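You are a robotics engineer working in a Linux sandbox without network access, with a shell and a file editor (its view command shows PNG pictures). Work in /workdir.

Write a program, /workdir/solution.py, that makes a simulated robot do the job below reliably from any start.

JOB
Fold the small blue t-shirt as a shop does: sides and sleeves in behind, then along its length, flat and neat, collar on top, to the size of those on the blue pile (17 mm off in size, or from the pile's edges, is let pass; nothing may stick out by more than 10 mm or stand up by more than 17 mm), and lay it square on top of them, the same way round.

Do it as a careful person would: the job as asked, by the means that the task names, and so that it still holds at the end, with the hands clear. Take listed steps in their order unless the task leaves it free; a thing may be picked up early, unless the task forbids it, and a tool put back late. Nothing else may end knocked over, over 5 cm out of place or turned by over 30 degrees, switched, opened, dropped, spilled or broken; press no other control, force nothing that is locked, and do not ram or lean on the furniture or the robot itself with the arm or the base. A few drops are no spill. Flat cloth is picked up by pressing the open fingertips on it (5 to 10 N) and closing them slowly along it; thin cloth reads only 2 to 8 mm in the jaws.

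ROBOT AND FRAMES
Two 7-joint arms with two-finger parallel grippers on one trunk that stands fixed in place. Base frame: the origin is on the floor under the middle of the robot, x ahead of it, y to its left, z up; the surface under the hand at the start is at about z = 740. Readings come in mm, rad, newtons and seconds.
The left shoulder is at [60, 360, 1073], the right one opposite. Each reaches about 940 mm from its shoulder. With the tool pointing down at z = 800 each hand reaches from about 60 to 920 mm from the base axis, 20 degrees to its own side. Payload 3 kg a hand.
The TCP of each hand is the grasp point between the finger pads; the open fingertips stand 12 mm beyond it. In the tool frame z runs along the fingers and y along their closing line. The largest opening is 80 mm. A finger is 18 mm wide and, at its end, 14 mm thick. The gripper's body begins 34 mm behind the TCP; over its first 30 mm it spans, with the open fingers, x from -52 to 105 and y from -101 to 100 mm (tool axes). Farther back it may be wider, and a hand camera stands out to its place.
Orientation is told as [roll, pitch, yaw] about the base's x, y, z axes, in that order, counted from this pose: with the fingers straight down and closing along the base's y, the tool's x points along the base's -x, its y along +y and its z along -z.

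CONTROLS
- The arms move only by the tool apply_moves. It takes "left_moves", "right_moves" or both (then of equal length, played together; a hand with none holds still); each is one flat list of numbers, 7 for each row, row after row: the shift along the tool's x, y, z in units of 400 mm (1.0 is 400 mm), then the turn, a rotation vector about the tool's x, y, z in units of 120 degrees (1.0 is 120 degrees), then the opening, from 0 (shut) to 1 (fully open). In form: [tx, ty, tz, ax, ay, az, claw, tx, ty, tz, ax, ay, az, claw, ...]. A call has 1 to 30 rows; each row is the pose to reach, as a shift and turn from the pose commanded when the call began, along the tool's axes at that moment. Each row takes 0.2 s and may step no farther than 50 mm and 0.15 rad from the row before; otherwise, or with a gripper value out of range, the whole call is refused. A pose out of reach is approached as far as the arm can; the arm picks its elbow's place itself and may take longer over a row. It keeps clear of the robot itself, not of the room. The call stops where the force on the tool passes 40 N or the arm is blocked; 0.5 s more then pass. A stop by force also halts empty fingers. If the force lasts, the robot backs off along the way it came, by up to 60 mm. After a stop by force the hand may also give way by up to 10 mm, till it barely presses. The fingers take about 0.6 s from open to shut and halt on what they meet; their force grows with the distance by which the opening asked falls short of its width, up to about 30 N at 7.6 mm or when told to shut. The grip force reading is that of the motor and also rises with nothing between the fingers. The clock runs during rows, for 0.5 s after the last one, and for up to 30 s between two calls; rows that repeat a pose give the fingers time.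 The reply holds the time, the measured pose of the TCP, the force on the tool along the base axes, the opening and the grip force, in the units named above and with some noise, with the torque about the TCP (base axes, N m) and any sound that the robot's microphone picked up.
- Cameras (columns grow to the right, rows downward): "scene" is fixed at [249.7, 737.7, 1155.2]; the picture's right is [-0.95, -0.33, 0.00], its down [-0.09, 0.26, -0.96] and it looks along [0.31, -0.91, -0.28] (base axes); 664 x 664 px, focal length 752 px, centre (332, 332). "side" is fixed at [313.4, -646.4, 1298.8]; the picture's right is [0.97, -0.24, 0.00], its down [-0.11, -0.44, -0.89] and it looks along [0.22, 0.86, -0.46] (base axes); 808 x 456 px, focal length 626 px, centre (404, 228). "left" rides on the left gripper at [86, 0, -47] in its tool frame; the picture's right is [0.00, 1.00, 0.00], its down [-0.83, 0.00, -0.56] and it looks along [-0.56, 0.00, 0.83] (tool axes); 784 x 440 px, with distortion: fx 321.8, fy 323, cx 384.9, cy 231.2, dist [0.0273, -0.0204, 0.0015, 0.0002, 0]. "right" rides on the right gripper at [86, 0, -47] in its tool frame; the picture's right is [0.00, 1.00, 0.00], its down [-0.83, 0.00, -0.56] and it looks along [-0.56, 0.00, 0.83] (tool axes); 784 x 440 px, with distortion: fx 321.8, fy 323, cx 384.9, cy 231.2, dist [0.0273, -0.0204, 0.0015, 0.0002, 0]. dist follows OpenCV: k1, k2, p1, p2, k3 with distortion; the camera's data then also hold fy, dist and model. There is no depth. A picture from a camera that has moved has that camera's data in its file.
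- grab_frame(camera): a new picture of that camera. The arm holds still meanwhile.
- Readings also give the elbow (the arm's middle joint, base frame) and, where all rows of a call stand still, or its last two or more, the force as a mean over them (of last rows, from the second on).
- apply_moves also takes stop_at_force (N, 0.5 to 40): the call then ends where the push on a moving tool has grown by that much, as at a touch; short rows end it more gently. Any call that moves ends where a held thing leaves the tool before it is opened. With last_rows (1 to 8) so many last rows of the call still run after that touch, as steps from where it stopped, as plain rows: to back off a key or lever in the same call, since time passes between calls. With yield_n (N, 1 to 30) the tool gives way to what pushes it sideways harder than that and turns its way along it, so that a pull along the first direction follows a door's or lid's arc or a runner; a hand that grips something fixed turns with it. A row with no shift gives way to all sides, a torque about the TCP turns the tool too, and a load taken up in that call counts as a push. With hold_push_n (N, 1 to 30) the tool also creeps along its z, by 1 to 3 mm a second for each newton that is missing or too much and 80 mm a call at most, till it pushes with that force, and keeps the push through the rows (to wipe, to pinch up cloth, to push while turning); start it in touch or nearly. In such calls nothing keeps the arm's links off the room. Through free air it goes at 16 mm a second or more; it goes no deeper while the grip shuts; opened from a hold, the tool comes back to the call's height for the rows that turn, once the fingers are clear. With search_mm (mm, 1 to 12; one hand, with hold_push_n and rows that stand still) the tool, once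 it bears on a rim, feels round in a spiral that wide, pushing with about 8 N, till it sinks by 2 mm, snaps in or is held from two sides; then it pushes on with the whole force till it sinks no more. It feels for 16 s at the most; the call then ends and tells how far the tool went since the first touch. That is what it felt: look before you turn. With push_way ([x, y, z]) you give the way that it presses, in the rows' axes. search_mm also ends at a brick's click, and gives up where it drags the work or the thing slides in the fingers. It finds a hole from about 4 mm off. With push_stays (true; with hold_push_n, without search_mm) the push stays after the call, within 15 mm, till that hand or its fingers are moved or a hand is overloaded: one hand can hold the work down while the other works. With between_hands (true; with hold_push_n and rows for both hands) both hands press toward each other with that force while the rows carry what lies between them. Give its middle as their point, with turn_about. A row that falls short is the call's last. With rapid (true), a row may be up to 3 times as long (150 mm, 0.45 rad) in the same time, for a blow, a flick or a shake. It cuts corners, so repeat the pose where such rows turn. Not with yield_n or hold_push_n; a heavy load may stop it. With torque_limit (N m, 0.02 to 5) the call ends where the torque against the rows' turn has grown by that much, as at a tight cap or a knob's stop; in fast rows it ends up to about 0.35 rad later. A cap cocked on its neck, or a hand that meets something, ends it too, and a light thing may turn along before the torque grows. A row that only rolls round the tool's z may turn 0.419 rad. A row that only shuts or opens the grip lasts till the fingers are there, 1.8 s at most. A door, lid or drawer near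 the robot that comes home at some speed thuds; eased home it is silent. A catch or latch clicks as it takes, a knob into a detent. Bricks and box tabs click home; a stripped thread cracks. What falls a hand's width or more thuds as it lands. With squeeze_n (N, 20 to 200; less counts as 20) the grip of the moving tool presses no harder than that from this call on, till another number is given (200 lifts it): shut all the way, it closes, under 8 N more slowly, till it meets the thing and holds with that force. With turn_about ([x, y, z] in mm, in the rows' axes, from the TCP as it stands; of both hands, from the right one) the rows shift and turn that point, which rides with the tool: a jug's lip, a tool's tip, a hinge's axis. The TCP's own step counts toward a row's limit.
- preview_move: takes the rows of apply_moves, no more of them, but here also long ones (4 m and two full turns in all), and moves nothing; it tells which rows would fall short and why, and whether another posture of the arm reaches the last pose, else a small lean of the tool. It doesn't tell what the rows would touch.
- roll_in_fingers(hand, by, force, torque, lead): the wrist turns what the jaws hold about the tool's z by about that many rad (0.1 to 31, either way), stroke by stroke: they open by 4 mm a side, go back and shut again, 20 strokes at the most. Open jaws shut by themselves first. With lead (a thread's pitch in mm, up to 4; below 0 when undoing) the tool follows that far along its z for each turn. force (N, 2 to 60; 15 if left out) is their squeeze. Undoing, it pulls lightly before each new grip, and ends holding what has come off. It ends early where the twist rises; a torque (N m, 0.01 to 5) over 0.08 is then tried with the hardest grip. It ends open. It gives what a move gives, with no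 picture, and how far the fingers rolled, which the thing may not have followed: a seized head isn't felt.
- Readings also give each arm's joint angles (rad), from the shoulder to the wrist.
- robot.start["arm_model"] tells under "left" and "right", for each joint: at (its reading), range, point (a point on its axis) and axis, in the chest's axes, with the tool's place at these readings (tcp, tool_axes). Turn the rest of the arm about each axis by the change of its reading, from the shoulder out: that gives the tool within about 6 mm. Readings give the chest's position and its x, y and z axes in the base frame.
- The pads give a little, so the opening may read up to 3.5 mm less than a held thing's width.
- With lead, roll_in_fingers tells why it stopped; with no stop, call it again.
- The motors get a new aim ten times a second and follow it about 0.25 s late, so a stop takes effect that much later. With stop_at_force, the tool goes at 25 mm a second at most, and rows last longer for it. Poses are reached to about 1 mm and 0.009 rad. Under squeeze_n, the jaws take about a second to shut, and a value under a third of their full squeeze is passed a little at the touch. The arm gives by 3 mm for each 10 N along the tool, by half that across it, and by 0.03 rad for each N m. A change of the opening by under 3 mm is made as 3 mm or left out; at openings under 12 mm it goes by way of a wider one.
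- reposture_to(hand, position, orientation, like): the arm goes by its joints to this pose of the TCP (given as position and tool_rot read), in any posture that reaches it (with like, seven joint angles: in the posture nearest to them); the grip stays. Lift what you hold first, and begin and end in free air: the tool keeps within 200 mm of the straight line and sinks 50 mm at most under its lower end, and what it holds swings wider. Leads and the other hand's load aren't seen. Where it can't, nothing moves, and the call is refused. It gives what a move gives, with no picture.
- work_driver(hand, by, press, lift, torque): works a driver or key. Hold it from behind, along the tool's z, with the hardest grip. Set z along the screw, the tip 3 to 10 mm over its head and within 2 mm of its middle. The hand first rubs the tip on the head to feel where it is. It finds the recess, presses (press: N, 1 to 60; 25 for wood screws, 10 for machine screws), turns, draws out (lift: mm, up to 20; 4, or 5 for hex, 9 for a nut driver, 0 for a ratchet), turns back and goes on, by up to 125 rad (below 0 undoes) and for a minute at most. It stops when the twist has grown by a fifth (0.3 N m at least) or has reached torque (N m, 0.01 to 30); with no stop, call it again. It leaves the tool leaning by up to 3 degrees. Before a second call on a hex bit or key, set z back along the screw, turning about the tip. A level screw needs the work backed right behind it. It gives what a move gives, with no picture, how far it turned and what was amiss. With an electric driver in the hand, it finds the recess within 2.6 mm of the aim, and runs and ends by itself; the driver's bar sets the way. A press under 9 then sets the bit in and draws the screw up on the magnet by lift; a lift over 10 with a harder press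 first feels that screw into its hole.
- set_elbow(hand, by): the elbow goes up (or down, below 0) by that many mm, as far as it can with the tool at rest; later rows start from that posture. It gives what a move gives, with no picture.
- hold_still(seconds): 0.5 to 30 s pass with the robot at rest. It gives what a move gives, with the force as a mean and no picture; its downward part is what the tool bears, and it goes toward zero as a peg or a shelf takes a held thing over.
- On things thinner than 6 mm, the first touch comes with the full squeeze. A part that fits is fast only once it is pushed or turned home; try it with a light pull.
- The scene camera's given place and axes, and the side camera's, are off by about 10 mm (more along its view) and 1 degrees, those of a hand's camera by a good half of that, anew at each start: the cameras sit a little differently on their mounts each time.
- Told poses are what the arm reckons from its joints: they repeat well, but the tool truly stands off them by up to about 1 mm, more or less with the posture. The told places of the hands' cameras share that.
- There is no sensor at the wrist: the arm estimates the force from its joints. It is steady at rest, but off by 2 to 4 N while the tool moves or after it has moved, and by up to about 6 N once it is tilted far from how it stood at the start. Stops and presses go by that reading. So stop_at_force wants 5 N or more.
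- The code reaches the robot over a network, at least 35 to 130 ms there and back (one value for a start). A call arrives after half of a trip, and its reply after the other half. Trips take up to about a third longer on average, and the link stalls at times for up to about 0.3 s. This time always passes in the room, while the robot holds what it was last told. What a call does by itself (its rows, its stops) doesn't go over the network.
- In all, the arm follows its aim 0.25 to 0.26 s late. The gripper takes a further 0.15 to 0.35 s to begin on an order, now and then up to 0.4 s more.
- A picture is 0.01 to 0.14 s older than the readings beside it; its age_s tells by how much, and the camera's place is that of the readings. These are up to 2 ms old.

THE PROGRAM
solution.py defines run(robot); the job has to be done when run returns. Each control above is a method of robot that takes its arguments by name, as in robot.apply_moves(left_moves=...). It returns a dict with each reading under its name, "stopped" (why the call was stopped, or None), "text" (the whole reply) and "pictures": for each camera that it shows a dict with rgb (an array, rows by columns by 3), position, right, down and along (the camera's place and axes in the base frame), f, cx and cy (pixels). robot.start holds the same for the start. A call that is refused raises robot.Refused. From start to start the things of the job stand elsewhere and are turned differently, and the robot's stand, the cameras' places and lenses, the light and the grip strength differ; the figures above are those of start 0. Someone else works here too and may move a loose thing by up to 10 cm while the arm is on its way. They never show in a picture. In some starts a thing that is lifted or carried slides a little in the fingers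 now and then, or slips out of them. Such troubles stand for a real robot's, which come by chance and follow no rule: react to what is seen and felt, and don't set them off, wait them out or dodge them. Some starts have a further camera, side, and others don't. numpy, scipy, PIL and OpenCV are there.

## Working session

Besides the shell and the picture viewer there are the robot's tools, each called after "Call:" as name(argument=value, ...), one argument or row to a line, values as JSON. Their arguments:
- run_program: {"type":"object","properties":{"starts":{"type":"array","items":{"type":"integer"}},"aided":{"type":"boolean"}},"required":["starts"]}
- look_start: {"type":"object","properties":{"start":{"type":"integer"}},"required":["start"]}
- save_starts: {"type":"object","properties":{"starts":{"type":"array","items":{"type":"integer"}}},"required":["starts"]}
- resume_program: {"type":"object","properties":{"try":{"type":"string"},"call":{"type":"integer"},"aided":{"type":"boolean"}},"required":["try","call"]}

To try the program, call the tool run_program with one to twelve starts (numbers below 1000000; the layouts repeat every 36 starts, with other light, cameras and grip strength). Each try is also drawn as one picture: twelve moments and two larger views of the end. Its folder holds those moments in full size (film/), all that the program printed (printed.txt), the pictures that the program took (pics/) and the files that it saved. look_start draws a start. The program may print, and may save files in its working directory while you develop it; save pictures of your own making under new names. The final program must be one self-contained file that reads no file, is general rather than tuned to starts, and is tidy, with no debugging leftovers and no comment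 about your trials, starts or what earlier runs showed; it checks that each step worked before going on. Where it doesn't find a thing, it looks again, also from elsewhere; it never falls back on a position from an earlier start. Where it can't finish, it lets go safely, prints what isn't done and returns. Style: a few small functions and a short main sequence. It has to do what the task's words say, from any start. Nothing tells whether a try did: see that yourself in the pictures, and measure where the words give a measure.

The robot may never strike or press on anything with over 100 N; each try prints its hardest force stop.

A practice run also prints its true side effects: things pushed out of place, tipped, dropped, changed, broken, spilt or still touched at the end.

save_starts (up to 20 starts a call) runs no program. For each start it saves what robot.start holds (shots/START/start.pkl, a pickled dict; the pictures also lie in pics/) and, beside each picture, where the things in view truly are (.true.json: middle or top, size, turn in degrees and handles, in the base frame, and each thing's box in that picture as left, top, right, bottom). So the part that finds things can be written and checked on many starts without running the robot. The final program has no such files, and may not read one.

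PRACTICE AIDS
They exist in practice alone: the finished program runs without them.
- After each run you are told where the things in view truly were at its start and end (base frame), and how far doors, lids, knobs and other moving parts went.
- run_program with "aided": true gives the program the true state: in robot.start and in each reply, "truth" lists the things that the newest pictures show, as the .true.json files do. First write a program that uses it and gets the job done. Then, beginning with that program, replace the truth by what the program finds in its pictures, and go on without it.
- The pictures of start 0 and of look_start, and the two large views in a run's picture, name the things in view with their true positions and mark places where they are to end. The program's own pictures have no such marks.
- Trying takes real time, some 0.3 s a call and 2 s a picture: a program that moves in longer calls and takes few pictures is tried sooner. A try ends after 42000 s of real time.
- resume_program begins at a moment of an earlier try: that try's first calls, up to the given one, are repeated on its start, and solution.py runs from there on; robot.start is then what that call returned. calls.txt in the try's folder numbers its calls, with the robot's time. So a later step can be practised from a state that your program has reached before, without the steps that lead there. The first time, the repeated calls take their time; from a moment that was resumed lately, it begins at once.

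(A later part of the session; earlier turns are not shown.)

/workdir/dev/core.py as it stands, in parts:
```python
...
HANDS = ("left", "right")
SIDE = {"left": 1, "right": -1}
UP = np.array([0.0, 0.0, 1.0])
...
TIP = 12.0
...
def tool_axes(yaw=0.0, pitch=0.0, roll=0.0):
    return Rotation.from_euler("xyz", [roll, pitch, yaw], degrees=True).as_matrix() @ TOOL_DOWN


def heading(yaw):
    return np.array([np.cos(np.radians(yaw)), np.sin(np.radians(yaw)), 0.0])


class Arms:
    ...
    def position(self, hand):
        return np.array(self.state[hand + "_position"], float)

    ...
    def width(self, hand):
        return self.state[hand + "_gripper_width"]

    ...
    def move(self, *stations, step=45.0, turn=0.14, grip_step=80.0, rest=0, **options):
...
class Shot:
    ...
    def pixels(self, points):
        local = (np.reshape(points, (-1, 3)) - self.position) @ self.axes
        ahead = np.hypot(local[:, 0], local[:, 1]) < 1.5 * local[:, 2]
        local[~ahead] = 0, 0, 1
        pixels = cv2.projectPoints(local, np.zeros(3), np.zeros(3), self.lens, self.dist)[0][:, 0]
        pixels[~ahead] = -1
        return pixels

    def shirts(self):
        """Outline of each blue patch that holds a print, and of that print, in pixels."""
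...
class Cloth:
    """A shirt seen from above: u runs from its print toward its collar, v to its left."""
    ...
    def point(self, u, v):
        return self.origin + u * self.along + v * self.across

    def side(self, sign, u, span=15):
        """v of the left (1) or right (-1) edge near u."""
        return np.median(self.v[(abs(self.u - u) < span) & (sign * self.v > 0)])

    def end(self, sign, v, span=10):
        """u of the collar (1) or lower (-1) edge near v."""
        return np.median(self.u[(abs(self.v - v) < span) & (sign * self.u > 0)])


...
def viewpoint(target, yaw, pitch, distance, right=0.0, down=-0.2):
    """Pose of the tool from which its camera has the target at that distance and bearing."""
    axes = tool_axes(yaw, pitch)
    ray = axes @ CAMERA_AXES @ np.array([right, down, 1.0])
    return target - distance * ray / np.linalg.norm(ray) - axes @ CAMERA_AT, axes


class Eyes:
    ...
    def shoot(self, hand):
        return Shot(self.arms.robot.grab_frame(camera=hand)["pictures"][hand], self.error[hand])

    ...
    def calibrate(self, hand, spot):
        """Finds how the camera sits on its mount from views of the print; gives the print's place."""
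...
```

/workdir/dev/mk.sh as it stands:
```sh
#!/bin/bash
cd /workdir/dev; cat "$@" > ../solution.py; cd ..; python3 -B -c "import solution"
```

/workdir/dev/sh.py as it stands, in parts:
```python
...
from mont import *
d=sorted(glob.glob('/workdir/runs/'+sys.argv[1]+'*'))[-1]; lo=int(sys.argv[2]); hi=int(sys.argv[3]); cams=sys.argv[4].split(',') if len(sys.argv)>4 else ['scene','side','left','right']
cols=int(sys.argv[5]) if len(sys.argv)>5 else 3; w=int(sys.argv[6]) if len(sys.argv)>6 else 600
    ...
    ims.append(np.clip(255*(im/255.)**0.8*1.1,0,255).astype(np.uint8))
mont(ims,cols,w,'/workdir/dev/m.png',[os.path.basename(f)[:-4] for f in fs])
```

```bash
cd /workdir/dev; cat > acts2.py <<'EOF'


def other(hand):
    return "left" if hand == "right" else "right"


def park(hand):
    return np.array([430.0, 470.0 * SIDE[hand], 1050.0]), tool_axes(), 80.0


def view(eyes, spot, yaw, distance, pitch=22):
    """The shirts that the right hand's camera sees round a spot, the nearest first."""
    eyes.arms.move({"left": park("left"), "right": (*viewpoint(spot, yaw, pitch, distance), 80)}, rest=2)
    shot = eyes.shoot("right")
    found = [Cloth(shot, o, d, spot[2]) for o, d in shot.shirts()]
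    for c in found: c.shot, c.raw = shot, None
    return sorted(found, key=lambda c: np.linalg.norm(c.origin - spot))


def box(c):
    u0, u1 = c.end(-1, 0, 50), c.u.max()
    us = (u0 + u1) / 2 + np.array([-60, -30, 0, 30, 60])
    v0, v1 = np.mean([c.side(-1, u) for u in us]), np.mean([c.side(1, u) for u in us])
    return u0, u1, v0, v1


def find_pile(eyes, spot, yaw):
    a = view(eyes, spot, yaw + 90, 330, 50)[0]
    centre = a.outline.mean(0)
    b = view(eyes, centre, yaw + 90, 330, 22)[0]
    ra, rb = (c.origin - c.shot.position for c in (a, b))
    da, db = ra / ra[2], rb / rb[2]
    dz = -(a.origin - b.origin)[:2] @ (da - db)[:2] / ((da - db)[:2] @ (da - db)[:2])
    z = spot[2] + dz
    c = min((Cloth(b.shot, o, d, z - 4) for o, d in b.shot.shirts()), key=lambda c: np.linalg.norm(c.origin - b.origin))
    u0, u1, v0, v1 = box(c)
    print("PILE z %.1f" % z, c.point((u0 + u1) / 2, (v0 + v1) / 2), "%.1f x %.1f yaw %.1f r %.1f" % (v1 - v0, u1 - u0, c.yaw, c.radius))
    return c


def pinch(arms, grips, gaps, push=7):
    arms.move({h: (p + 110 * UP, r, gaps[0]) for h, (p, r) in grips.items()},
              {h: (p + 45 * UP, r, gaps[0]) for h, (p, r) in grips.items()})
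    arms.move({h: (p + (TIP + 3) * UP, r, None) for h, (p, r) in grips.items()}, step=15)
    arms.move({h: (None, None, None) for h in grips}, rest=4, hold_push_n=push)
    arms.move(*[{h: (None, None, g) for h in grips} for g in gaps[1:]], hold_push_n=push)
    show(arms, "pinched")


def release(arms, hands, out, gap=30, sweep=25):
    arms.move({h: (None, None, gap) for h in hands})
    start = {h: arms.position(h) for h in hands}
    arms.move({h: (start[h] + sweep * out + 10 * UP, None, None) for h in hands},
              {h: (start[h] + (sweep + 10) * out + 60 * UP, None, None) for h in hands}, step=15)
    arms.move({h: (arms.position(h) + 120 * UP, None, None) for h in hands})


def fold_side(arms, c, sign, v, drag, top, inward, taut, gaps):
    far, near = ("left", "right") if sign > 0 else ("right", "left")
    out = sign * c.across
    spots = {far: c.point(c.end(1, v + sign * gaps[0] / 2) - 14, v), near: c.point(c.end(-1, v) + 18, v)}
    pinch(arms, {h: (p, tool_axes(c.yaw)) for h, p in spots.items()}, gaps)
    base = {h: arms.position(h) for h in spots}
    pull = {far: taut / 2 * c.along, near: -taut / 2 * c.along}
    def at(o, z): return {h: (p + o * out + z * UP + pull[h], None, None) for h, p in base.items()}
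    arms.move(at(-10, 55), at(-0.4 * inward, 0.85 * top), at(-inward, top), step=30); show(arms, "lifted"); snap(arms, "scene")
    arms.move(at(drag - 10, 14), at(drag, 5), step=25)
    release(arms, spots, out)


def carried(yaw, hand, tilt, roll):
    return Rotation.from_rotvec(-roll * heading(yaw + 90), degrees=True).as_matrix() @ tool_axes(yaw - SIDE[hand] * 90, -tilt)


def fold_onto(arms, c, pile, P):
    length = P["len"]
    u = c.u.max() - length
    left, right = c.side(1, u, 40), c.side(-1, u, 40)
    half = (left - right) / 2 - P["inset"]
    tilt = {"left": P["tilt"], "right": 5}
    spots = {h: c.point(u, (left + right) / 2 + SIDE[h] * half) for h in HANDS}
    pinch(arms, {h: (p + 9 * np.sin(np.radians(tilt[h])) * UP + TIP * np.sin(np.radians(tilt[h])) * SIDE[h] * c.across + 2 * UP,
                     carried(c.yaw, h, tilt[h], 0)) for h, p in spots.items()}, P["gaps2"])
    base = {h: arms.position(h) for h in HANDS}
    mid = c.point(u, (left + right) / 2); mid[2] = base["right"][2]
    lateral = {h: (base[h] - mid) @ c.across + SIDE[h] * P["taut2"] / 2 for h in HANDS}
    def at(p, yaw, roll):
        return {h: (p + lateral[h] * heading(yaw + 90), carried(yaw, h, tilt[h], roll), None) for h in HANDS}
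    u0, u1, v0, v1 = box(pile)
    edge = pile.point(u0, (v0 + v1) / 2) + 4 * UP
    high = edge[2] + length + 15
    arms.move(at(mid + 100 * UP, c.yaw, 0), at(np.r_[mid[:2], high], c.yaw, 0), step=30); show(arms, "lifted"); snap(arms, "scene")
    def over(du, dz, roll): return at(edge + du * pile.along + dz * UP, pile.yaw, roll)
    arms.move(over(P["far"], length + 15, P["roll_hi"]), step=P["carry"], rest=3); show(arms, "over"); snap(arms, "scene", "side")
    arms.move(over(P["far"], length - 15, P["roll_hi"]), over(P["far"] / 2 + 5, length / 2 + 5, (P["roll_hi"] + P["roll_lo"]) / 2), step=20); snap(arms, "scene")
    arms.move(over(25, 32, P["roll_lo"]), over(P["end"], P["endz"], P["roll_lo"]), step=20); show(arms, "laid"); snap(arms, "scene")
    release(arms, HANDS, -pile.along, gap=34)
EOF
cat > dbg.py <<'EOF'

import time
T0 = time.time()
np.set_printoptions(precision=0, suppress=True, linewidth=200)
def show(a, tag=""):
    s = a.state
    print("%-8s t=%.0f rt=%.0f" % (tag, s["t"], time.time() - T0), *["| %s %s f=%s w=%.1f" % (h[0], a.position(h), np.array(s[h + "_wrist_force"]), a.width(h)) for h in HANDS], s["stopped"] or "", flush=True)
def snap(a, *cams):
    for c in cams:
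        try: a.robot.grab_frame(camera=c)
        except a.robot.Refused: pass
def truth(a, tag=""):
    for t in a.state.get("truth") or []:
        if t["name"].startswith("small"): print("   TRUTH", tag, {k: v for k, v in t.items() if k not in ("name", "box")})
def tell(c, tag):
    us = np.linspace(c.u.min() + 25, c.u.max() - 45, 7)
    print("CLOTH", tag, "o=%s yaw=%.1f r=%.1f whole=%s u=[%.0f %.0f] v=[%.0f %.0f]" % (c.origin, c.yaw, c.radius, c.whole, c.u.min(), c.u.max(), c.v.min(), c.v.max()),
          "L", np.array([c.side(1, u) for u in us]), "R", np.array([c.side(-1, u) for u in us]))
def ortho(c, name, ur=(-310, 180), vr=(-130, 130), res=0.8):
    U, V = np.meshgrid(np.arange(ur[1], ur[0], -res), np.arange(vr[1], vr[0], -res), indexing="ij")
    pts = c.origin + U.reshape(-1, 1) * c.along + V.reshape(-1, 1) * c.across
    m = c.shot.pixels(pts).reshape(*U.shape, 2).astype(np.float32)
    im = cv2.remap(c.shot.rgb[:, :, ::-1].copy(), m[..., 0], m[..., 1], cv2.INTER_CUBIC)
    im = np.clip(im * 190. / np.percentile(im, 90), 0, 255).astype(np.uint8)
    cv2.imwrite(name + ".png", im)
def sideview(a, p, yaw, name, dist=230, pitch=-30, hand="right"):
    pose = viewpoint(p, yaw, pitch, dist, 0, -0.1)
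    a.move({hand: (pose[0] + 120 * UP, pose[1], 80)}, {hand: (*pose, 80)}, rest=1)
    im = a.robot.grab_frame(camera=hand)["pictures"][hand]["rgb"][60:320, 130:640, ::-1]
    cv2.imwrite(name + ".png", np.clip(im * 190. / np.percentile(im, 90), 0, 255).astype(np.uint8))
    a.move({hand: (a.position(hand) + 120 * UP, None, None)})
PILES = {0: (422, -412), 1: (473, -349), 2: (478, -381), 3: (412, -348), 4: (496, -422), 5: (454, -376), 6: (372, -414), 7: (390, -429), 8: (472, -475), 9: (494, -484), 10: (407, -341),
         11: (427, -350), 12: (473, -371), 13: (385, -404), 14: (497, -461), 15: (483, -387), 16: (491, -398), 17: (424, -377), 18: (458, -326), 19: (424, -451)}
def layout(p):
    u0, u1, v0, v1 = box(p)
    m = p.point((u0 + u1) / 2, (v0 + v1) / 2)
    return min(PILES, key=lambda k: np.linalg.norm(m[:2] - PILES[k]))
EOF
cat > e8.py <<'EOF'

BASE = dict(v1=93, v2=92, drag1=30, drag2=5, top1=150, in1=140, top2=140, in2=120, taut=6, gaps=[48, 45, 42, 38, 32, 22, 0],
            len=226, inset=20, tilt=15, gaps2=[56, 53, 49, 44, 37, 26, 0], taut2=6, far=205, roll_hi=50, roll_lo=25, end=10, endz=22, carry=25)
VARY = {0: {}, 2: dict(drag2=20), 3: dict(drag1=10, drag2=0, in1=150, in2=150), 5: dict(taut=12, taut2=12), 10: dict(roll_hi=0, roll_lo=0, tilt=5), 17: dict(v1=90, v2=90, inset=30)}

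def run(robot):
    a = Arms(robot); e = Eyes(a)
    found = sorted(view(e, np.array([525, -110, 744.]), 0, 650), key=lambda c: -c.area)
    spot = e.calibrate("right", found[0].origin)
    pile = find_pile(e, found[1].origin * [1, 1, 0] + 778 * UP, found[1].yaw)
    k = layout(pile); P = {**BASE, **VARY.get(k, {})}; print("layout", k, VARY.get(k))
    z = spot[2]
    c = view(e, np.r_[found[0].point(-70, -60)[:2], z], 0, 620)[0]; tell(c, "flat")
    fold_side(a, c, 1, P["v1"], P["drag1"], P["top1"], P["in1"], P["taut"], P["gaps"])
    c = view(e, c.point(-70, -40), 0, 560)[0]; tell(c, "one"); truth(a); ortho(c, "a1", vr=(-130, 130))
    fold_side(a, c, -1, -P["v2"], P["drag2"], P["top2"], P["in2"], P["taut"], P["gaps"])
    c = view(e, c.point(-60, 0) + 4 * UP, c.yaw + 90, 380)[0]; tell(c, "two"); truth(a); ortho(c, "a2")
    sideview(a, c.point(c.end(-1, 0), 0), c.yaw, "s1", 170, -25)
    fold_onto(a, c, pile, P)
    u0, u1, v0, v1 = box(pile); m = pile.point((u0 + u1) / 2, (v0 + v1) / 2)
    c = view(e, m + 20 * UP, pile.yaw + 90, 330)[0]; tell(c, "end"); truth(a); ortho(c, "a3", ur=(-110, 190))
    sideview(a, m + 10 * UP, pile.yaw + 90, "s2", 260, -35)
    sideview(a, m + 10 * UP, pile.yaw, "s3", 260, -35)
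    snap(a, "scene")
EOF
./mk.sh core.py dbg.py acts2.py e8.py
```

```text
(no output)
```

Call:
run_program(
  starts=[0,2,3,5,10,17],
  aided=true,
)

```text
start 0: the program ran to its end; ended at 130 s after 76 calls; force stops 0; side effects: none; picture: runs/009_start0/film.png
truly, at the start (base frame, mm): small blue t-shirt middle [561.0, 7.0, 742.0], its own corners (two of the hem, then the upper outer ends) [[288.0, 90.0, 742.0], [395.0, -225.0, 742.0], [751.0, -195.0, 743.0], [588.0, 283.0, 743.0]], the middle of its top edge [753.0, 72.0, 742.0], 100% lying open; price card middle [682.0, -420.0, 769.0], turned -90.0 degrees; card holder middle [684.0, -420.0, 760.0], turned -90.0 degrees; folded blue t-shirt middle [422.0, -412.0, 771.0], turned -66.0 degrees; folded blue t-shirt middle [430.0, -406.0, 750.0], turned -69.0 degrees
truly, at the end (base frame, mm): small blue t-shirt middle [450.0, -395.0, 796.0], its own corners (two of the hem, then the upper outer ends) [[495.0, -314.0, 783.0], [529.0, -416.0, 788.0], [502.0, -387.0, 789.0], [480.0, -377.0, 786.0]], the middle of its top edge [537.0, -360.0, 745.0], 29% lying open; folded blue t-shirt middle [422.0, -412.0, 771.0], turned -66.0 degrees; folded blue t-shirt middle [430.0, -406.0, 750.0], turned -69.0 degrees; price card middle [682.0, -420.0, 769.0], turned -90.0 degrees; card holder middle [684.0, -420.0, 760.0], turned -90.0 degrees
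0 {}
CLOTH flat o=[611.  25. 744.] yaw=18.7 r=62.0 whole=True u=[-285 162] v=[-256 257] L [164. 164. 164. 164. 220. 252. 146.] R [-165. -165. -164. -164. -219. -251. -145.]
pinched  t=46 rt=123 | l [692. 150. 754.] f=[-4.  2.  7.] w=3.8 | r [329.  28. 755.] f=[0. 2. 7.] w=4.1 
lifted   t=48 rt=147 | l [740.  20. 900.] f=[-3.  2.  0.] w=3.8 | r [ 372. -106.  902.] f=[-0.  2.  0.] w=4.1 
CLOTH one o=[595.  72. 744.] yaw=18.2 r=61.5 whole=False u=[-284 161] v=[-256 97] L [66. 89. 91. 92. 90. 94. 95.] R [-164. -164. -164. -164. -215. -250. -150.]
   TRUTH  {'centre': [555.0, 26.0, 744.0], 'corners': [[304.0, 67.0, 754.0], [378.0, -174.0, 742.0], [734.0, -147.0, 742.0], [693.0, 201.0, 744.0]], 'top_z': 759.0, 'own_corners': [[316.0, 25.0, 742.0], [378.0, -174.0, 742.0], [734.0, -147.0, 742.0], [675.0, 39.0, 742.0]], 'lies_open': 0.79, 'neck': [735.0, 119.0, 742.0]}
pinched  t=73 rt=303 | l [373. -98. 755.] f=[-1.  1.  7.] w=4.1 | r [736.  22. 754.] f=[-2.  0.  7.] w=3.5 
lifted   t=77 rt=334 | l [332.  15. 891.] f=[ 0.  2. -1.] w=3.8 | r [704. 123. 887.] f=[-1.  1. -0.] w=3.2 
CLOTH two o=[603.  51. 748.] yaw=18.9 r=60.2 whole=True u=[-288 154] v=[-95 96] L [91. 92. 94. 93. 92. 94. 94.] R [-89. -86. -87. -88. -90. -93. -94.]
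   TRUTH  {'centre': [553.0, 33.0, 748.0], 'corners': [[310.0, 49.0, 748.0], [368.0, -125.0, 757.0], [759.0, 11.0, 761.0], [702.0, 179.0, 749.0]], 'top_z': 764.0, 'own_corners': [[326.0, 4.0, 742.0], [360.0, -88.0, 742.0], [656.0, 64.0, 745.0], [679.0, 25.0, 741.0]], 'lies_open': 0.54, 'neck': [740.0, 91.0, 742.0]}
pinched  t=104 rt=456 | l [511.  97. 758.] f=[-2.  2.  7.] w=5.5 | r [558. -36. 757.] f=[-0.  0.  7.] w=6.7 
lifted   t=107 rt=483 | l [ 510.  100. 1018.] f=[-1.  2.  0.] w=5.5 | r [ 557.  -39. 1016.] f=[-1.  0. -1.] w=6.7 
over     t=111 rt=530 | l [ 479. -304. 1017.] f=[-4. -0.  0.] w=4.9 | r [ 540. -439. 1017.] f=[-2. -1.  0.] w=6.1 
laid     t=117 rt=599 | l [ 377. -348.  882.] f=[-1.  0. -0.] w=4.9 | r [ 428. -488.  872.] f=[-3.  0.  0.] w=6.1 
CLOTH end o=[ 421. -338.  794.] yaw=103.8 r=50.7 whole=False u=[-35 107] v=[-89 95] L [69. 73. 79. 84. 91. 94. 94.] R [-88. -87. -87. -85. -84. -81. -77.]
   TRUTH  {'centre': [450.0, -395.0, 796.0], 'corners': [[332.0, -344.0, 803.0], [393.0, -518.0, 800.0], [577.0, -456.0, 766.0], [496.0, -262.0, 769.0]], 'top_z': 830.0, 'own_corners': [[495.0, -314.0, 783.0], [529.0, -416.0, 788.0], [502.0, -387.0, 789.0], [480.0, -377.0, 786.0]], 'lies_open': 0.29, 'neck': [537.0, -360.0, 745.0]}

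start 2: the program ran to its end; ended at 137 s after 76 calls; force stops 0; side effects: none; picture: runs/009_start2/film.png
truly, at the start (base frame, mm): small blue t-shirt middle [537.0, -17.0, 742.0], its own corners (two of the hem, then the upper outer ends) [[302.0, 144.0, 742.0], [310.0, -189.0, 742.0], [658.0, -266.0, 743.0], [646.0, 238.0, 743.0]], the middle of its top edge [740.0, -12.0, 742.0], 100% lying open; folded blue t-shirt middle [478.0, -381.0, 771.0], turned -70.0 degrees; folded blue t-shirt middle [487.0, -371.0, 750.0], turned -73.0 degrees; price card middle [682.0, -420.0, 769.0], turned -90.0 degrees; card holder middle [684.0, -420.0, 760.0], turned -90.0 degrees
truly, at the end (base frame, mm): small blue t-shirt middle [469.0, -385.0, 793.0], its own corners (two of the hem, then the upper outer ends) [[526.0, -298.0, 805.0], [600.0, -434.0, 779.0], [513.0, -356.0, 795.0], [511.0, -370.0, 790.0]], the middle of its top edge [567.0, -351.0, 786.0], 31% lying open; folded blue t-shirt middle [472.0, -383.0, 771.0], turned -70.0 degrees; folded blue t-shirt middle [480.0, -374.0, 750.0], turned -73.0 degrees; price card middle [682.0, -420.0, 769.0], turned -90.0 degrees; card holder middle [684.0, -420.0, 760.0], turned -90.0 degrees
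t o=[591. -14. 744.] yaw=1.4 r=63.2 whole=True u=[-285 160] v=[-255 257] L [164. 164. 163. 164. 215. 252. 149.] R [-164. -164. -164. -163. -215. -250. -148.]
pinched  t=46 rt=151 | l [705.  81. 754.] f=[-1.  0.  7.] w=4.5 | r [324.  73. 755.] f=[-2.  1. 10.] w=3.2 
lifted   t=49 rt=179 | l [710. -59. 899.] f=[-2. -0. -1.] w=4.5 | r [324. -67. 903.] f=[-1.  2. -0.] w=3.2 
CLOTH one o=[588.  36. 744.] yaw=2.1 r=62.1 whole=True u=[-286 158] v=[-255 94] L [90. 92. 92. 93. 90. 92. 93.] R [-158. -159. -161. -162. -212. -250. -151.]
   TRUTH  {'centre': [536.0, 3.0, 744.0], 'corners': [[305.0, 113.0, 742.0], [309.0, -135.0, 742.0], [658.0, -214.0, 742.0], [723.0, 127.0, 754.0]], 'top_z': 759.0, 'own_corners': [[307.0, 56.0, 742.0], [309.0, -135.0, 742.0], [658.0, -214.0, 742.0], [648.0, -16.0, 741.0]], 'lies_open': 0.78, 'neck': [735.0, 41.0, 742.0]}
pinched  t=74 rt=343 | l [328. -66. 755.] f=[-1. -0.  7.] w=3.8 | r [707. -50. 755.] f=[-2.  2.  6.] w=3.8 
lifted   t=76 rt=363 | l [320.  54. 892.] f=[-0. -1. -2.] w=3.8 | r [706.  68. 890.] f=[-1.  1.  1.] w=3.8 
CLOTH two o=[592.  -2. 748.] yaw=1.0 r=61.6 whole=True u=[-288 157] v=[-92 101] L [100.  98.  97.  98.  97.  98.  96.] R [-91. -89. -90. -89. -88. -88. -87.]
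   TRUTH  {'centre': [537.0, 0.0, 747.0], 'corners': [[308.0, 94.0, 746.0], [313.0, -100.0, 742.0], [725.0, -88.0, 743.0], [723.0, 96.0, 752.0]], 'top_z': 763.0, 'own_corners': [[310.0, 38.0, 742.0], [307.0, -47.0, 742.0], [643.0, 29.0, 745.0], [649.0, -42.0, 741.0]], 'lies_open': 0.54, 'neck': [736.0, -1.0, 742.0]}
pinched  t=108 rt=526 | l [522.  74. 758.] f=[-0. -0.  7.] w=8.0 | r [524. -71. 757.] f=[-1.  1.  7.] w=7.5 
lifted   t=110 rt=556 | l [ 521.   76. 1015.] f=[-0. -1. -2.] w=7.5 | r [ 524.  -75. 1016.] f=[-0.  1. -0.] w=7.5 
over     t=115 rt=608 | l [ 544. -276. 1019.] f=[ 2. -0. -1.] w=7.2 | r [ 593. -419. 1020.] f=[-1.  1. -1.] w=7.2 
laid     t=122 rt=703 | l [ 360. -340.  803.] f=[2. 0. 4.] w=7.5 | r [ 409. -484.  802.] f=[1. 2. 6.] w=8.0 
CLOTH end o=[ 435. -388.  794.] yaw=14.6 r=66.4 whole=False u=[-74 152] v=[-115 125] L [ 80. 102. 111. 114. 118. 112. 121.] R [-103. -105. -105. -108. -109. -111.  -35.]
   TRUTH  {'centre': [469.0, -385.0, 793.0], 'corners': [[345.0, -325.0, 799.0], [410.0, -505.0, 798.0], [600.0, -453.0, 783.0], [510.0, -248.0, 799.0]], 'top_z': 813.0, 'own_corners': [[526.0, -298.0, 805.0], [600.0, -434.0, 779.0], [513.0, -356.0, 795.0], [511.0, -370.0, 790.0]], 'lies_open': 0.31, 'neck': [567.0, -351.0, 786.0]}

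start 3: the program ran to its end; ended at 128 s after 76 calls; force stops 0; side effects: none; picture: runs/009_start3/film.png
truly, at the start (base frame, mm): small blue t-shirt middle [521.0, 35.0, 742.0], its own corners (two of the hem, then the upper outer ends) [[293.0, 206.0, 742.0], [286.0, -127.0, 742.0], [631.0, -220.0, 743.0], [641.0, 285.0, 743.0]], the middle of its top edge [724.0, 31.0, 742.0], 100% lying open; folded blue t-shirt middle [412.0, -348.0, 771.0], turned -110.0 degrees; folded blue t-shirt middle [421.0, -345.0, 750.0], turned -112.0 degrees; price card middle [682.0, -370.0, 769.0], turned -90.0 degrees; card holder middle [684.0, -370.0, 760.0], turned -90.0 degrees
truly, at the end (base frame, mm): small blue t-shirt middle [435.0, -354.0, 794.0], its own corners (two of the hem, then the upper outer ends) [[546.0, -324.0, 774.0], [492.0, -458.0, 772.0], [488.0, -367.0, 795.0], [471.0, -382.0, 786.0]], the middle of its top edge [531.0, -385.0, 762.0], 29% lying open; folded blue t-shirt middle [412.0, -348.0, 771.0], turned -110.0 degrees; folded blue t-shirt middle [421.0, -345.0, 750.0], turned -112.0 degrees
}
CLOTH flat o=[576.  33. 744.] yaw=-1.5 r=63.1 whole=True u=[-285 161] v=[-255 257] L [163. 163. 163. 163. 218. 251. 145.] R [-165. -165. -164. -164. -214. -251. -147.]
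pinched  t=43 rt=118 | l [695. 123. 754.] f=[-2. -1.  6.] w=4.0 | r [314. 133. 755.] f=[0. 0. 7.] w=3.6 
lifted   t=46 rt=144 | l [693. -26. 900.] f=[ 0.  0. -2.] w=4.0 | r [306. -17. 902.] f=[ 2.  1. -1.] w=3.6 
CLOTH one o=[577.  65. 744.] yaw=-1.0 r=63.0 whole=True u=[-285 158] v=[-254 92] L [86. 86. 88. 89. 88. 91. 90.] R [-162. -162. -163. -163. -211. -250. -151.]
   TRUTH  {'centre': [521.0, 36.0, 744.0], 'corners': [[295.0, 157.0, 750.0], [288.0, -92.0, 742.0], [634.0, -185.0, 742.0], [712.0, 152.0, 755.0]], 'top_z': 759.0, 'own_corners': [[293.0, 93.0, 742.0], [288.0, -92.0, 742.0], [634.0, -185.0, 742.0], [626.0, 16.0, 741.0]], 'lies_open': 0.78, 'neck': [721.0, 66.0, 743.0]}
pinched  t=72 rt=298 | l [312. -23. 755.] f=[2. 0. 7.] w=4.3 | r [691. -28. 755.] f=[ 0. -1.  6.] w=3.6 
lifted   t=74 rt=319 | l [312. 128. 892.] f=[ 2. -2. -1.] w=4.3 | r [696. 121. 890.] f=[-0. -1. -1.] w=3.6 
CLOTH two o=[577.  43. 748.] yaw=0.6 r=61.3 whole=True u=[-286 155] v=[-99 94] L [92. 94. 93. 92. 89. 89. 86.] R [-97. -96. -94. -93. -95. -97. -97.]
   TRUTH  {'centre': [522.0, 41.0, 747.0], 'corners': [[294.0, 134.0, 753.0], [299.0, -53.0, 755.0], [715.0, -37.0, 756.0], [713.0, 129.0, 753.0]], 'top_z': 767.0, 'own_corners': [[293.0, 80.0, 742.0], [306.0, -37.0, 741.0], [638.0, 81.0, 745.0], [625.0, -5.0, 741.0]], 'lies_open': 0.54, 'neck': [719.0, 40.0, 742.0]}
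pinched  t=105 rt=489 | l [506. 114. 758.] f=[1. 1. 7.] w=8.6 | r [507. -30. 758.] f=[1. 0. 7.] w=7.9 
lifted   t=108 rt=516 | l [ 505.  118. 1016.] f=[-0. -0. -3.] w=8.6 | r [ 507.  -33. 1018.] f=[ 2.  2. -2.] w=7.9 
over     t=113 rt=572 | l [ 529. -310. 1022.] f=[ 2. -2.  1.] w=8.3 | r [ 479. -450. 1020.] f=[-1.  0. -2.] w=7.6 
laid     t=117 rt=640 | l [ 385. -259.  838.] f=[ 2. -0.  2.] w=8.3 | r [ 341. -402.  845.] f=[-1.  1.  1.] w=7.6 
CLOTH end o=[ 418. -338.  794.] yaw=-110.4 r=63.8 whole=True u=[-109 125] v=[-112 110] L [ 96. 107. 107. 103. 103. 107. 106.] R [ -73.  -88. -110. -112. -112. -111. -109.]
   TRUTH  {'centre': [435.0, -354.0, 794.0], 'corners': [[321.0, -408.0, 808.0], [479.0, -488.0, 778.0], [557.0, -288.0, 775.0], [380.0, -235.0, 807.0]], 'top_z': 822.0, 'own_corners': [[546.0, -324.0, 774.0], [492.0, -458.0, 772.0], [488.0, -367.0, 795.0], [471.0, -382.0, 786.0]], 'lies_open': 0.29, 'neck': [531.0, -385.0, 762.0]}

start 5: the program ran to its end; ended at 135 s after 76 calls; force stops 0; side effects: none; picture: runs/009_start5/film.png
truly, at the start (base frame, mm): small blue t-shirt middle [540.0, 3.0, 742.0], its own corners (two of the hem, then the upper outer ends) [[292.0, 143.0, 742.0], [328.0, -188.0, 742.0], [681.0, -235.0, 743.0], [627.0, 266.0, 743.0]], the middle of its top edge [742.0, 25.0, 742.0], 100% lying open; folded blue t-shirt middle [454.0, -376.0, 771.0], turned -81.0 degrees; price card middle [682.0, -420.0, 769.0], turned -90.0 degrees; folded blue t-shirt middle [465.0, -364.0, 750.0], turned -83.0 degrees; card holder middle [684.0, -420.0, 760.0], turned -90.0 degrees
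truly, at the end (base frame, mm): small blue t-shirt middle [448.0, -375.0, 791.0], its own corners (two of the hem, then the upper outer ends) [[529.0, -279.0, 784.0], [563.0, -467.0, 775.0], [512.0, -384.0, 787.0], [516.0, -313.0, 790.0]], the middle of its top edge [551.0, -360.0, 784.0], 33% lying open; folded blue t-shirt middle [449.0, -377.0, 771.0], turned -81.0 degrees; folded blue t-shirt middle [461.0, -366.0, 750.0], turned -84.0 degrees
 12}
CLOTH flat o=[594.   8. 744.] yaw=6.7 r=62.6 whole=True u=[-286 162] v=[-257 257] L [166. 166. 165. 165. 218. 252. 147.] R [-163. -164. -164. -164. -220. -251. -144.]
pinched  t=45 rt=126 | l [699. 114. 755.] f=[-1. -0.  7.] w=4.3 | r [320.  71. 755.] f=[1. 1. 6.] w=3.8 
lifted   t=47 rt=149 | l [721. -24. 900.] f=[-0. -0.  0.] w=4.3 | r [330. -69. 902.] f=[2. 2. 0.] w=3.8 
CLOTH one o=[580.  58. 744.] yaw=7.1 r=61.8 whole=True u=[-283 161] v=[-255 96] L [89. 90. 90. 91. 90. 93. 95.] R [-160. -162. -162. -163. -214. -250. -151.]
   TRUTH  {'centre': [532.0, 22.0, 744.0], 'corners': [[294.0, 112.0, 752.0], [318.0, -136.0, 742.0], [673.0, -182.0, 743.0], [704.0, 163.0, 752.0]], 'top_z': 760.0, 'own_corners': [[302.0, 50.0, 742.0], [318.0, -136.0, 742.0], [673.0, -182.0, 743.0], [645.0, 13.0, 741.0]], 'lies_open': 0.78, 'neck': [724.0, 77.0, 742.0]}
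pinched  t=71 rt=289 | l [332. -67. 755.] f=[ 3. -0.  7.] w=4.0 | r [708. -19. 755.] f=[0. 0. 7.] w=4.5 
lifted   t=73 rt=307 | l [311.  53. 893.] f=[ 2. -0.  0.] w=4.0 | r [700. 102. 891.] f=[ 0.  1. -0.] w=4.3 
CLOTH two o=[581.  35. 748.] yaw=6.7 r=61.2 whole=True u=[-287 156] v=[-101 96] L [93. 95. 93. 94. 93. 95. 95.] R [-100.  -96.  -95.  -95.  -95.  -96.  -96.]
   TRUTH  {'centre': [528.0, 28.0, 747.0], 'corners': [[294.0, 98.0, 744.0], [314.0, -92.0, 750.0], [720.0, -42.0, 751.0], [704.0, 145.0, 749.0]], 'top_z': 763.0, 'own_corners': [[301.0, 43.0, 742.0], [317.0, -61.0, 741.0], [633.0, 70.0, 745.0], [642.0, -4.0, 741.0]], 'lies_open': 0.55, 'neck': [724.0, 51.0, 742.0]}
pinched  t=104 rt=474 | l [504. 100. 758.] f=[ 1. -0.  7.] w=8.6 | r [521. -48. 758.] f=[2. 1. 7.] w=8.6 
lifted   t=106 rt=499 | l [ 502.  106. 1016.] f=[ 2. -1. -0.] w=8.5 | r [ 521.  -53. 1017.] f=[ 0.  2. -2.] w=8.6 
over     t=111 rt=548 | l [ 535. -279. 1019.] f=[-2. -4.  0.] w=7.7 | r [ 564. -437. 1020.] f=[1. 1. 0.] w=7.9 
laid     t=118 rt=653 | l [ 342. -314.  804.] f=[ 0. -2.  3.] w=8.3 | r [ 372. -473.  802.] f=[3. 4. 6.] w=9.0 
CLOTH end o=[ 408. -384.  794.] yaw=9.1 r=60.2 whole=True u=[-65 160] v=[-128 130] L [103. 107. 113. 117. 123. 128. 126.] R [-100. -106. -111. -116. -120. -123. -127.]
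   TRUTH  {'centre': [448.0, -375.0, 791.0], 'corners': [[331.0, -300.0, 790.0], [360.0, -480.0, 797.0], [560.0, -477.0, 772.0], [497.0, -227.0, 772.0]], 'top_z': 810.0, 'own_corners': [[529.0, -279.0, 784.0], [563.0, -467.0, 775.0], [512.0, -384.0, 787.0], [516.0, -313.0, 790.0]], 'lies_open': 0.33, 'neck': [551.0, -360.0, 784.0]}

start 10: the program ran to its end; ended at 136 s after 76 calls; force stops 0; side effects: none; picture: runs/009_start10/film.png
truly, at the start (base frame, mm): small blue t-shirt middle [538.0, 20.0, 742.0], its own corners (two of the hem, then the upper outer ends) [[267.0, 111.0, 742.0], [366.0, -208.0, 742.0], [722.0, -187.0, 743.0], [573.0, 295.0, 743.0]], the middle of its top edge [732.0, 80.0, 742.0], 100% lying open; price card middle [682.0, -420.0, 769.0], turned -90.0 degrees; folded blue t-shirt middle [407.0, -341.0, 771.0], turned -87.0 degrees; folded blue t-shirt middle [418.0, -335.0, 750.0], turned -90.0 degrees; card holder middle [684.0, -420.0, 760.0], turned -90.0 degrees
truly, at the end (base frame, mm): small blue t-shirt middle [414.0, -344.0, 794.0], its own corners (two of the hem, then the upper outer ends) [[488.0, -265.0, 786.0], [496.0, -408.0, 786.0], [463.0, -322.0, 793.0], [444.0, -326.0, 787.0]], the middle of its top edge [528.0, -339.0, 770.0], 32% lying open; folded blue t-shirt middle [407.0, -341.0, 771.0], turned -87.0 degrees; folded blue t-shirt middle [418.0, -335.0, 750.0], turned -90.0 degrees
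LOTH flat o=[587.  37. 744.] yaw=17.4 r=63.1 whole=True u=[-284 161] v=[-256 256] L [163. 164. 164. 164. 218. 252. 147.] R [-164. -164. -164. -164. -217. -251. -148.]
pinched  t=46 rt=133 | l [670. 160. 755.] f=[ 0. -1.  8.] w=3.8 | r [305.  46. 755.] f=[ 1. -1.  7.] w=3.3 
lifted   t=48 rt=160 | l [714.  27. 901.] f=[-0.  2. -0.] w=3.8 | r [344. -88. 903.] f=[1. 1. 2.] w=3.3 
CLOTH one o=[572.  84. 744.] yaw=17.7 r=62.2 whole=False u=[-285 160] v=[-254 96] L [91. 91. 91. 91. 90. 93. 94.] R [-161. -162. -162. -162. -212. -250. -150.]
   TRUTH  {'centre': [530.0, 39.0, 744.0], 'corners': [[279.0, 86.0, 755.0], [351.0, -158.0, 742.0], [707.0, -136.0, 742.0], [671.0, 212.0, 748.0]], 'top_z': 760.0, 'own_corners': [[290.0, 45.0, 742.0], [351.0, -158.0, 742.0], [707.0, -136.0, 742.0], [644.0, 50.0, 741.0]], 'lies_open': 0.79, 'neck': [711.0, 128.0, 742.0]}
pinched  t=73 rt=313 | l [350. -84. 755.] f=[-0. -1.  7.] w=4.6 | r [712.  32. 755.] f=[ 1. -0.  6.] w=3.9 
lifted   t=76 rt=336 | l [310.  29. 893.] f=[1. 0. 1.] w=4.6 | r [679. 146. 892.] f=[-0. -1.  0.] w=3.8 
CLOTH two o=[581.  59. 748.] yaw=18.2 r=61.0 whole=True u=[-286 155] v=[-96 108] L [105. 103. 101. 100.  98. 100. 100.] R [-93. -90. -87. -89. -93. -95. -93.]
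   TRUTH  {'centre': [529.0, 44.0, 747.0], 'corners': [[284.0, 77.0, 742.0], [346.0, -121.0, 749.0], [734.0, 16.0, 758.0], [672.0, 193.0, 743.0]], 'top_z': 765.0, 'own_corners': [[291.0, 43.0, 742.0], [326.0, -69.0, 742.0], [629.0, 103.0, 744.0], [647.0, 39.0, 741.0]], 'lies_open': 0.56, 'neck': [718.0, 101.0, 742.0]}
pinched  t=106 rt=471 | l [490. 112. 757.] f=[-0.  0.  7.] w=7.9 | r [537. -29. 758.] f=[ 3. -1.  7.] w=7.9 
lifted   t=108 rt=494 | l [ 489.  115. 1018.] f=[0. 1. 1.] w=7.9 | r [ 538.  -32. 1017.] f=[2. 1. 1.] w=7.2 
over     t=113 rt=533 | l [ 497. -256. 1020.] f=[ 0. -1.  1.] w=7.8 | r [ 505. -411. 1019.] f=[ 3. -1.  2.] w=7.2 
laid     t=117 rt=584 | l [ 340. -266.  835.] f=[0. 0. 2.] w=7.8 | r [ 348. -421.  832.] f=[2. 0. 3.] w=7.2 
CLOTH end o=[ 394. -345.  795.] yaw=1.9 r=61.9 whole=True u=[-91 137] v=[-108 111] L [103. 104. 103. 105. 108. 111. 108.] R [ -94.  -98.  -99. -101. -103. -106. -107.]
   TRUTH  {'centre': [414.0, -344.0, 794.0], 'corners': [[313.0, -246.0, 800.0], [328.0, -444.0, 796.0], [523.0, -437.0, 775.0], [512.0, -235.0, 781.0]], 'top_z': 823.0, 'own_corners': [[488.0, -265.0, 786.0], [496.0, -408.0, 786.0], [463.0, -322.0, 793.0], [444.0, -326.0, 787.0]], 'lies_open': 0.32, 'neck': [528.0, -339.0, 770.0]}

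start 17: the program ran to its end; ended at 128 s after 76 calls; force stops 0; side effects: none; picture: runs/009_start17/film.png
truly, at the start (base frame, mm): small blue t-shirt middle [537.0, 48.0, 742.0], its own corners (two of the hem, then the upper outer ends) [[275.0, 160.0, 742.0], [347.0, -165.0, 742.0], [703.0, -174.0, 743.0], [595.0, 319.0, 743.0]], the middle of its top edge [735.0, 91.0, 742.0], 100% lying open; price card middle [682.0, -420.0, 769.0], turned -90.0 degrees; card holder middle [684.0, -420.0, 760.0], turned -90.0 degrees; folded blue t-shirt middle [424.0, -377.0, 771.0], turned -68.0 degrees; folded blue t-shirt middle [432.0, -370.0, 750.0], turned -71.0 degrees
truly, at the end (base frame, mm): small blue t-shirt middle [425.0, -323.0, 789.0], its own corners (two of the hem, then the upper outer ends) [[443.0, -212.0, 743.0], [537.0, -311.0, 782.0], [448.0, -275.0, 793.0], [453.0, -264.0, 784.0]], the middle of its top edge [514.0, -279.0, 768.0], 29% lying open; folded blue t-shirt middle [424.0, -378.0, 771.0], turned -68.0 degrees; folded blue t-shirt middle [432.0, -370.0, 750.0], turned -71.0 degrees; price card middle [682.0, -420.0, 769.0], turned -90.0 degrees; card holder middle [684.0, -420.0, 760.0], turned -90.0 degrees
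 flat o=[589.  58. 744.] yaw=12.3 r=62.0 whole=True u=[-286 162] v=[-257 257] L [164. 164. 165. 165. 221. 252. 146.] R [-166. -165. -165. -165. -217. -252. -145.]
pinched  t=46 rt=137 | l [686. 170. 754.] f=[ 1. -0.  7.] w=4.8 | r [310.  91. 755.] f=[ 0. -1.  8.] w=3.9 
lifted   t=49 rt=159 | l [718.  34. 898.] f=[ 0.  2. -0.] w=4.8 | r [337. -47. 902.] f=[ 3. -1. -2.] w=3.9 
CLOTH one o=[579. 109. 744.] yaw=11.4 r=61.2 whole=False u=[-286 160] v=[-255 89] L [82. 82. 83. 84. 84. 85. 87.] R [-159. -161. -162. -162. -217. -250. -145.]
   TRUTH  {'centre': [532.0, 66.0, 745.0], 'corners': [[287.0, 136.0, 748.0], [330.0, -104.0, 742.0], [685.0, -125.0, 742.0], [691.0, 220.0, 753.0]], 'top_z': 763.0, 'own_corners': [[297.0, 84.0, 742.0], [330.0, -104.0, 742.0], [685.0, -125.0, 742.0], [643.0, 60.0, 741.0]], 'lies_open': 0.76, 'neck': [721.0, 139.0, 742.0]}
pinched  t=69 rt=274 | l [337. -33. 754.] f=[1. 1. 7.] w=3.9 | r [710.  45. 755.] f=[3. 1. 6.] w=4.2 
lifted   t=71 rt=294 | l [310.  84. 892.] f=[ 1. -1.  0.] w=3.9 | r [692. 141. 882.] f=[-1. -0. -2.] w=4.2 
CLOTH two o=[581.  78. 748.] yaw=11.6 r=60.3 whole=True u=[-289 155] v=[-91 96] L [95. 96. 95. 94. 90. 92. 89.] R [-89. -83. -84. -85. -84. -85. -83.]
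   TRUTH  {'centre': [527.0, 71.0, 748.0], 'corners': [[287.0, 116.0, 748.0], [329.0, -67.0, 744.0], [730.0, 26.0, 755.0], [694.0, 190.0, 750.0]], 'top_z': 767.0, 'own_corners': [[300.0, 70.0, 742.0], [313.0, -20.0, 742.0], [635.0, 76.0, 750.0], [640.0, 46.0, 741.0]], 'lies_open': 0.52, 'neck': [720.0, 103.0, 742.0]}
pinched  t=102 rt=457 | l [500. 127. 758.] f=[ 2. -1.  7.] w=8.1 | r [524.  11. 757.] f=[ 1. -1.  7.] w=8.7 
lifted   t=104 rt=486 | l [ 500.  130. 1015.] f=[ 2.  0. -1.] w=7.6 | r [ 524.    8. 1016.] f=[ 3. -0. -2.] w=8.4 
over     t=107 rt=511 | l [ 493.  -77. 1019.] f=[ 2. -2. -1.] w=7.3 | r [ 530. -207. 1017.] f=[ 0.  2. -0.] w=8.1 
laid     t=117 rt=636 | l [ 349. -310.  843.] f=[ 1. -0.  1.] w=7.3 | r [ 401. -427.  849.] f=[2. 0. 1.] w=8.1 
CLOTH end o=[ 405. -332.  794.] yaw=-68.4 r=65.6 whole=False u=[-96 146] v=[-107 134] L [ 85.  83. 105. 124. 131. 130.  84.] R [ -87.  -86.  -91. -105. -107. -107. -105.]
   TRUTH  {'centre': [425.0, -323.0, 789.0], 'corners': [[305.0, -308.0, 810.0], [401.0, -461.0, 801.0], [565.0, -353.0, 783.0], [424.0, -184.0, 759.0]], 'top_z': 815.0, 'own_corners': [[443.0, -212.0, 743.0], [537.0, -311.0, 782.0], [448.0, -275.0, 793.0], [453.0, -264.0, 784.0]], 'lies_open': 0.29, 'neck': [514.0, -279.0, 768.0]}
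```

```bash
cd /workdir/dev; ls ../runs/009_start0; tail -n 12 ../runs/009_start0/calls.txt | cut -c1-200; cat > rv.py <<'EOF'
import sys,glob,cv2,numpy as np,os
run=sys.argv[1]; names=sys.argv[2].split(','); H=int(sys.argv[3]) if len(sys.argv)>3 else 260; per=int(sys.argv[4]) if len(sys.argv)>4 else 1
ds=sorted([d for r in run.split(',') for d in glob.glob('/workdir/runs/'+r+'*')],key=lambda d:(d.split('_start')[0],int(d.split('start')[-1])))
rows=[]
for d in ds:
    ims=[]
    for n in names:
        if n.startswith('scene'):
            fs=sorted(glob.glob(d+'/pics/*_scene.png')); im=cv2.imread(fs[int(n[5:])]) if len(fs)>abs(int(n[5:])) else None
            if im is not None: im=im[int(im.shape[0]*.25):int(im.shape[0]*.9)]; im=np.clip(im*200./np.percentile(im,90),0,255).astype(np.uint8)
        else:
            fs=glob.glob(d+'/**/'+n+'.png',recursive=True); im=cv2.imread(fs[0]) if fs else None
        if im is None: im=np.zeros((100,60,3),np.uint8)
        ims.append(cv2.resize(im,(int(im.shape[1]*H/im.shape[0]),H),interpolation=cv2.INTER_AREA))
    r=np.hstack(ims); cv2.putText(r,os.path.basename(d).replace('_start','/'),(2,14),0,0.5,(0,0,255),2); rows.append(r)
W=max(r.shape[1] for r in rows); rows=[np.pad(r,((0,2),(0,W+4-r.shape[1]),(0,0))) for r in rows]
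while len(rows)%per: rows.append(np.zeros_like(rows[0]))
cv2.imwrite('/workdir/dev/m.png',np.vstack([np.hstack(rows[i:i+per]) for i in range(0,len(rows),per)]))
EOF
python3 rv.py 009 a1,a2,s1,a3,s2,s3 230
```

```text
a1.png
a2.png
a3.png
calls.txt
film
film.png
pics
printed.txt
s1.png
s2.png
s3.png
solution.py
65 118.5 s apply_moves
66 119.6 s apply_moves
67 120.3 s apply_moves
68 121.6 s apply_moves
69 121.7 s grab_frame
70 124.4 s apply_moves
71 124.4 s grab_frame
72 125.6 s apply_moves
73 128.4 s apply_moves
74 128.5 s grab_frame
75 129.7 s apply_moves
76 129.7 s grab_frame
```

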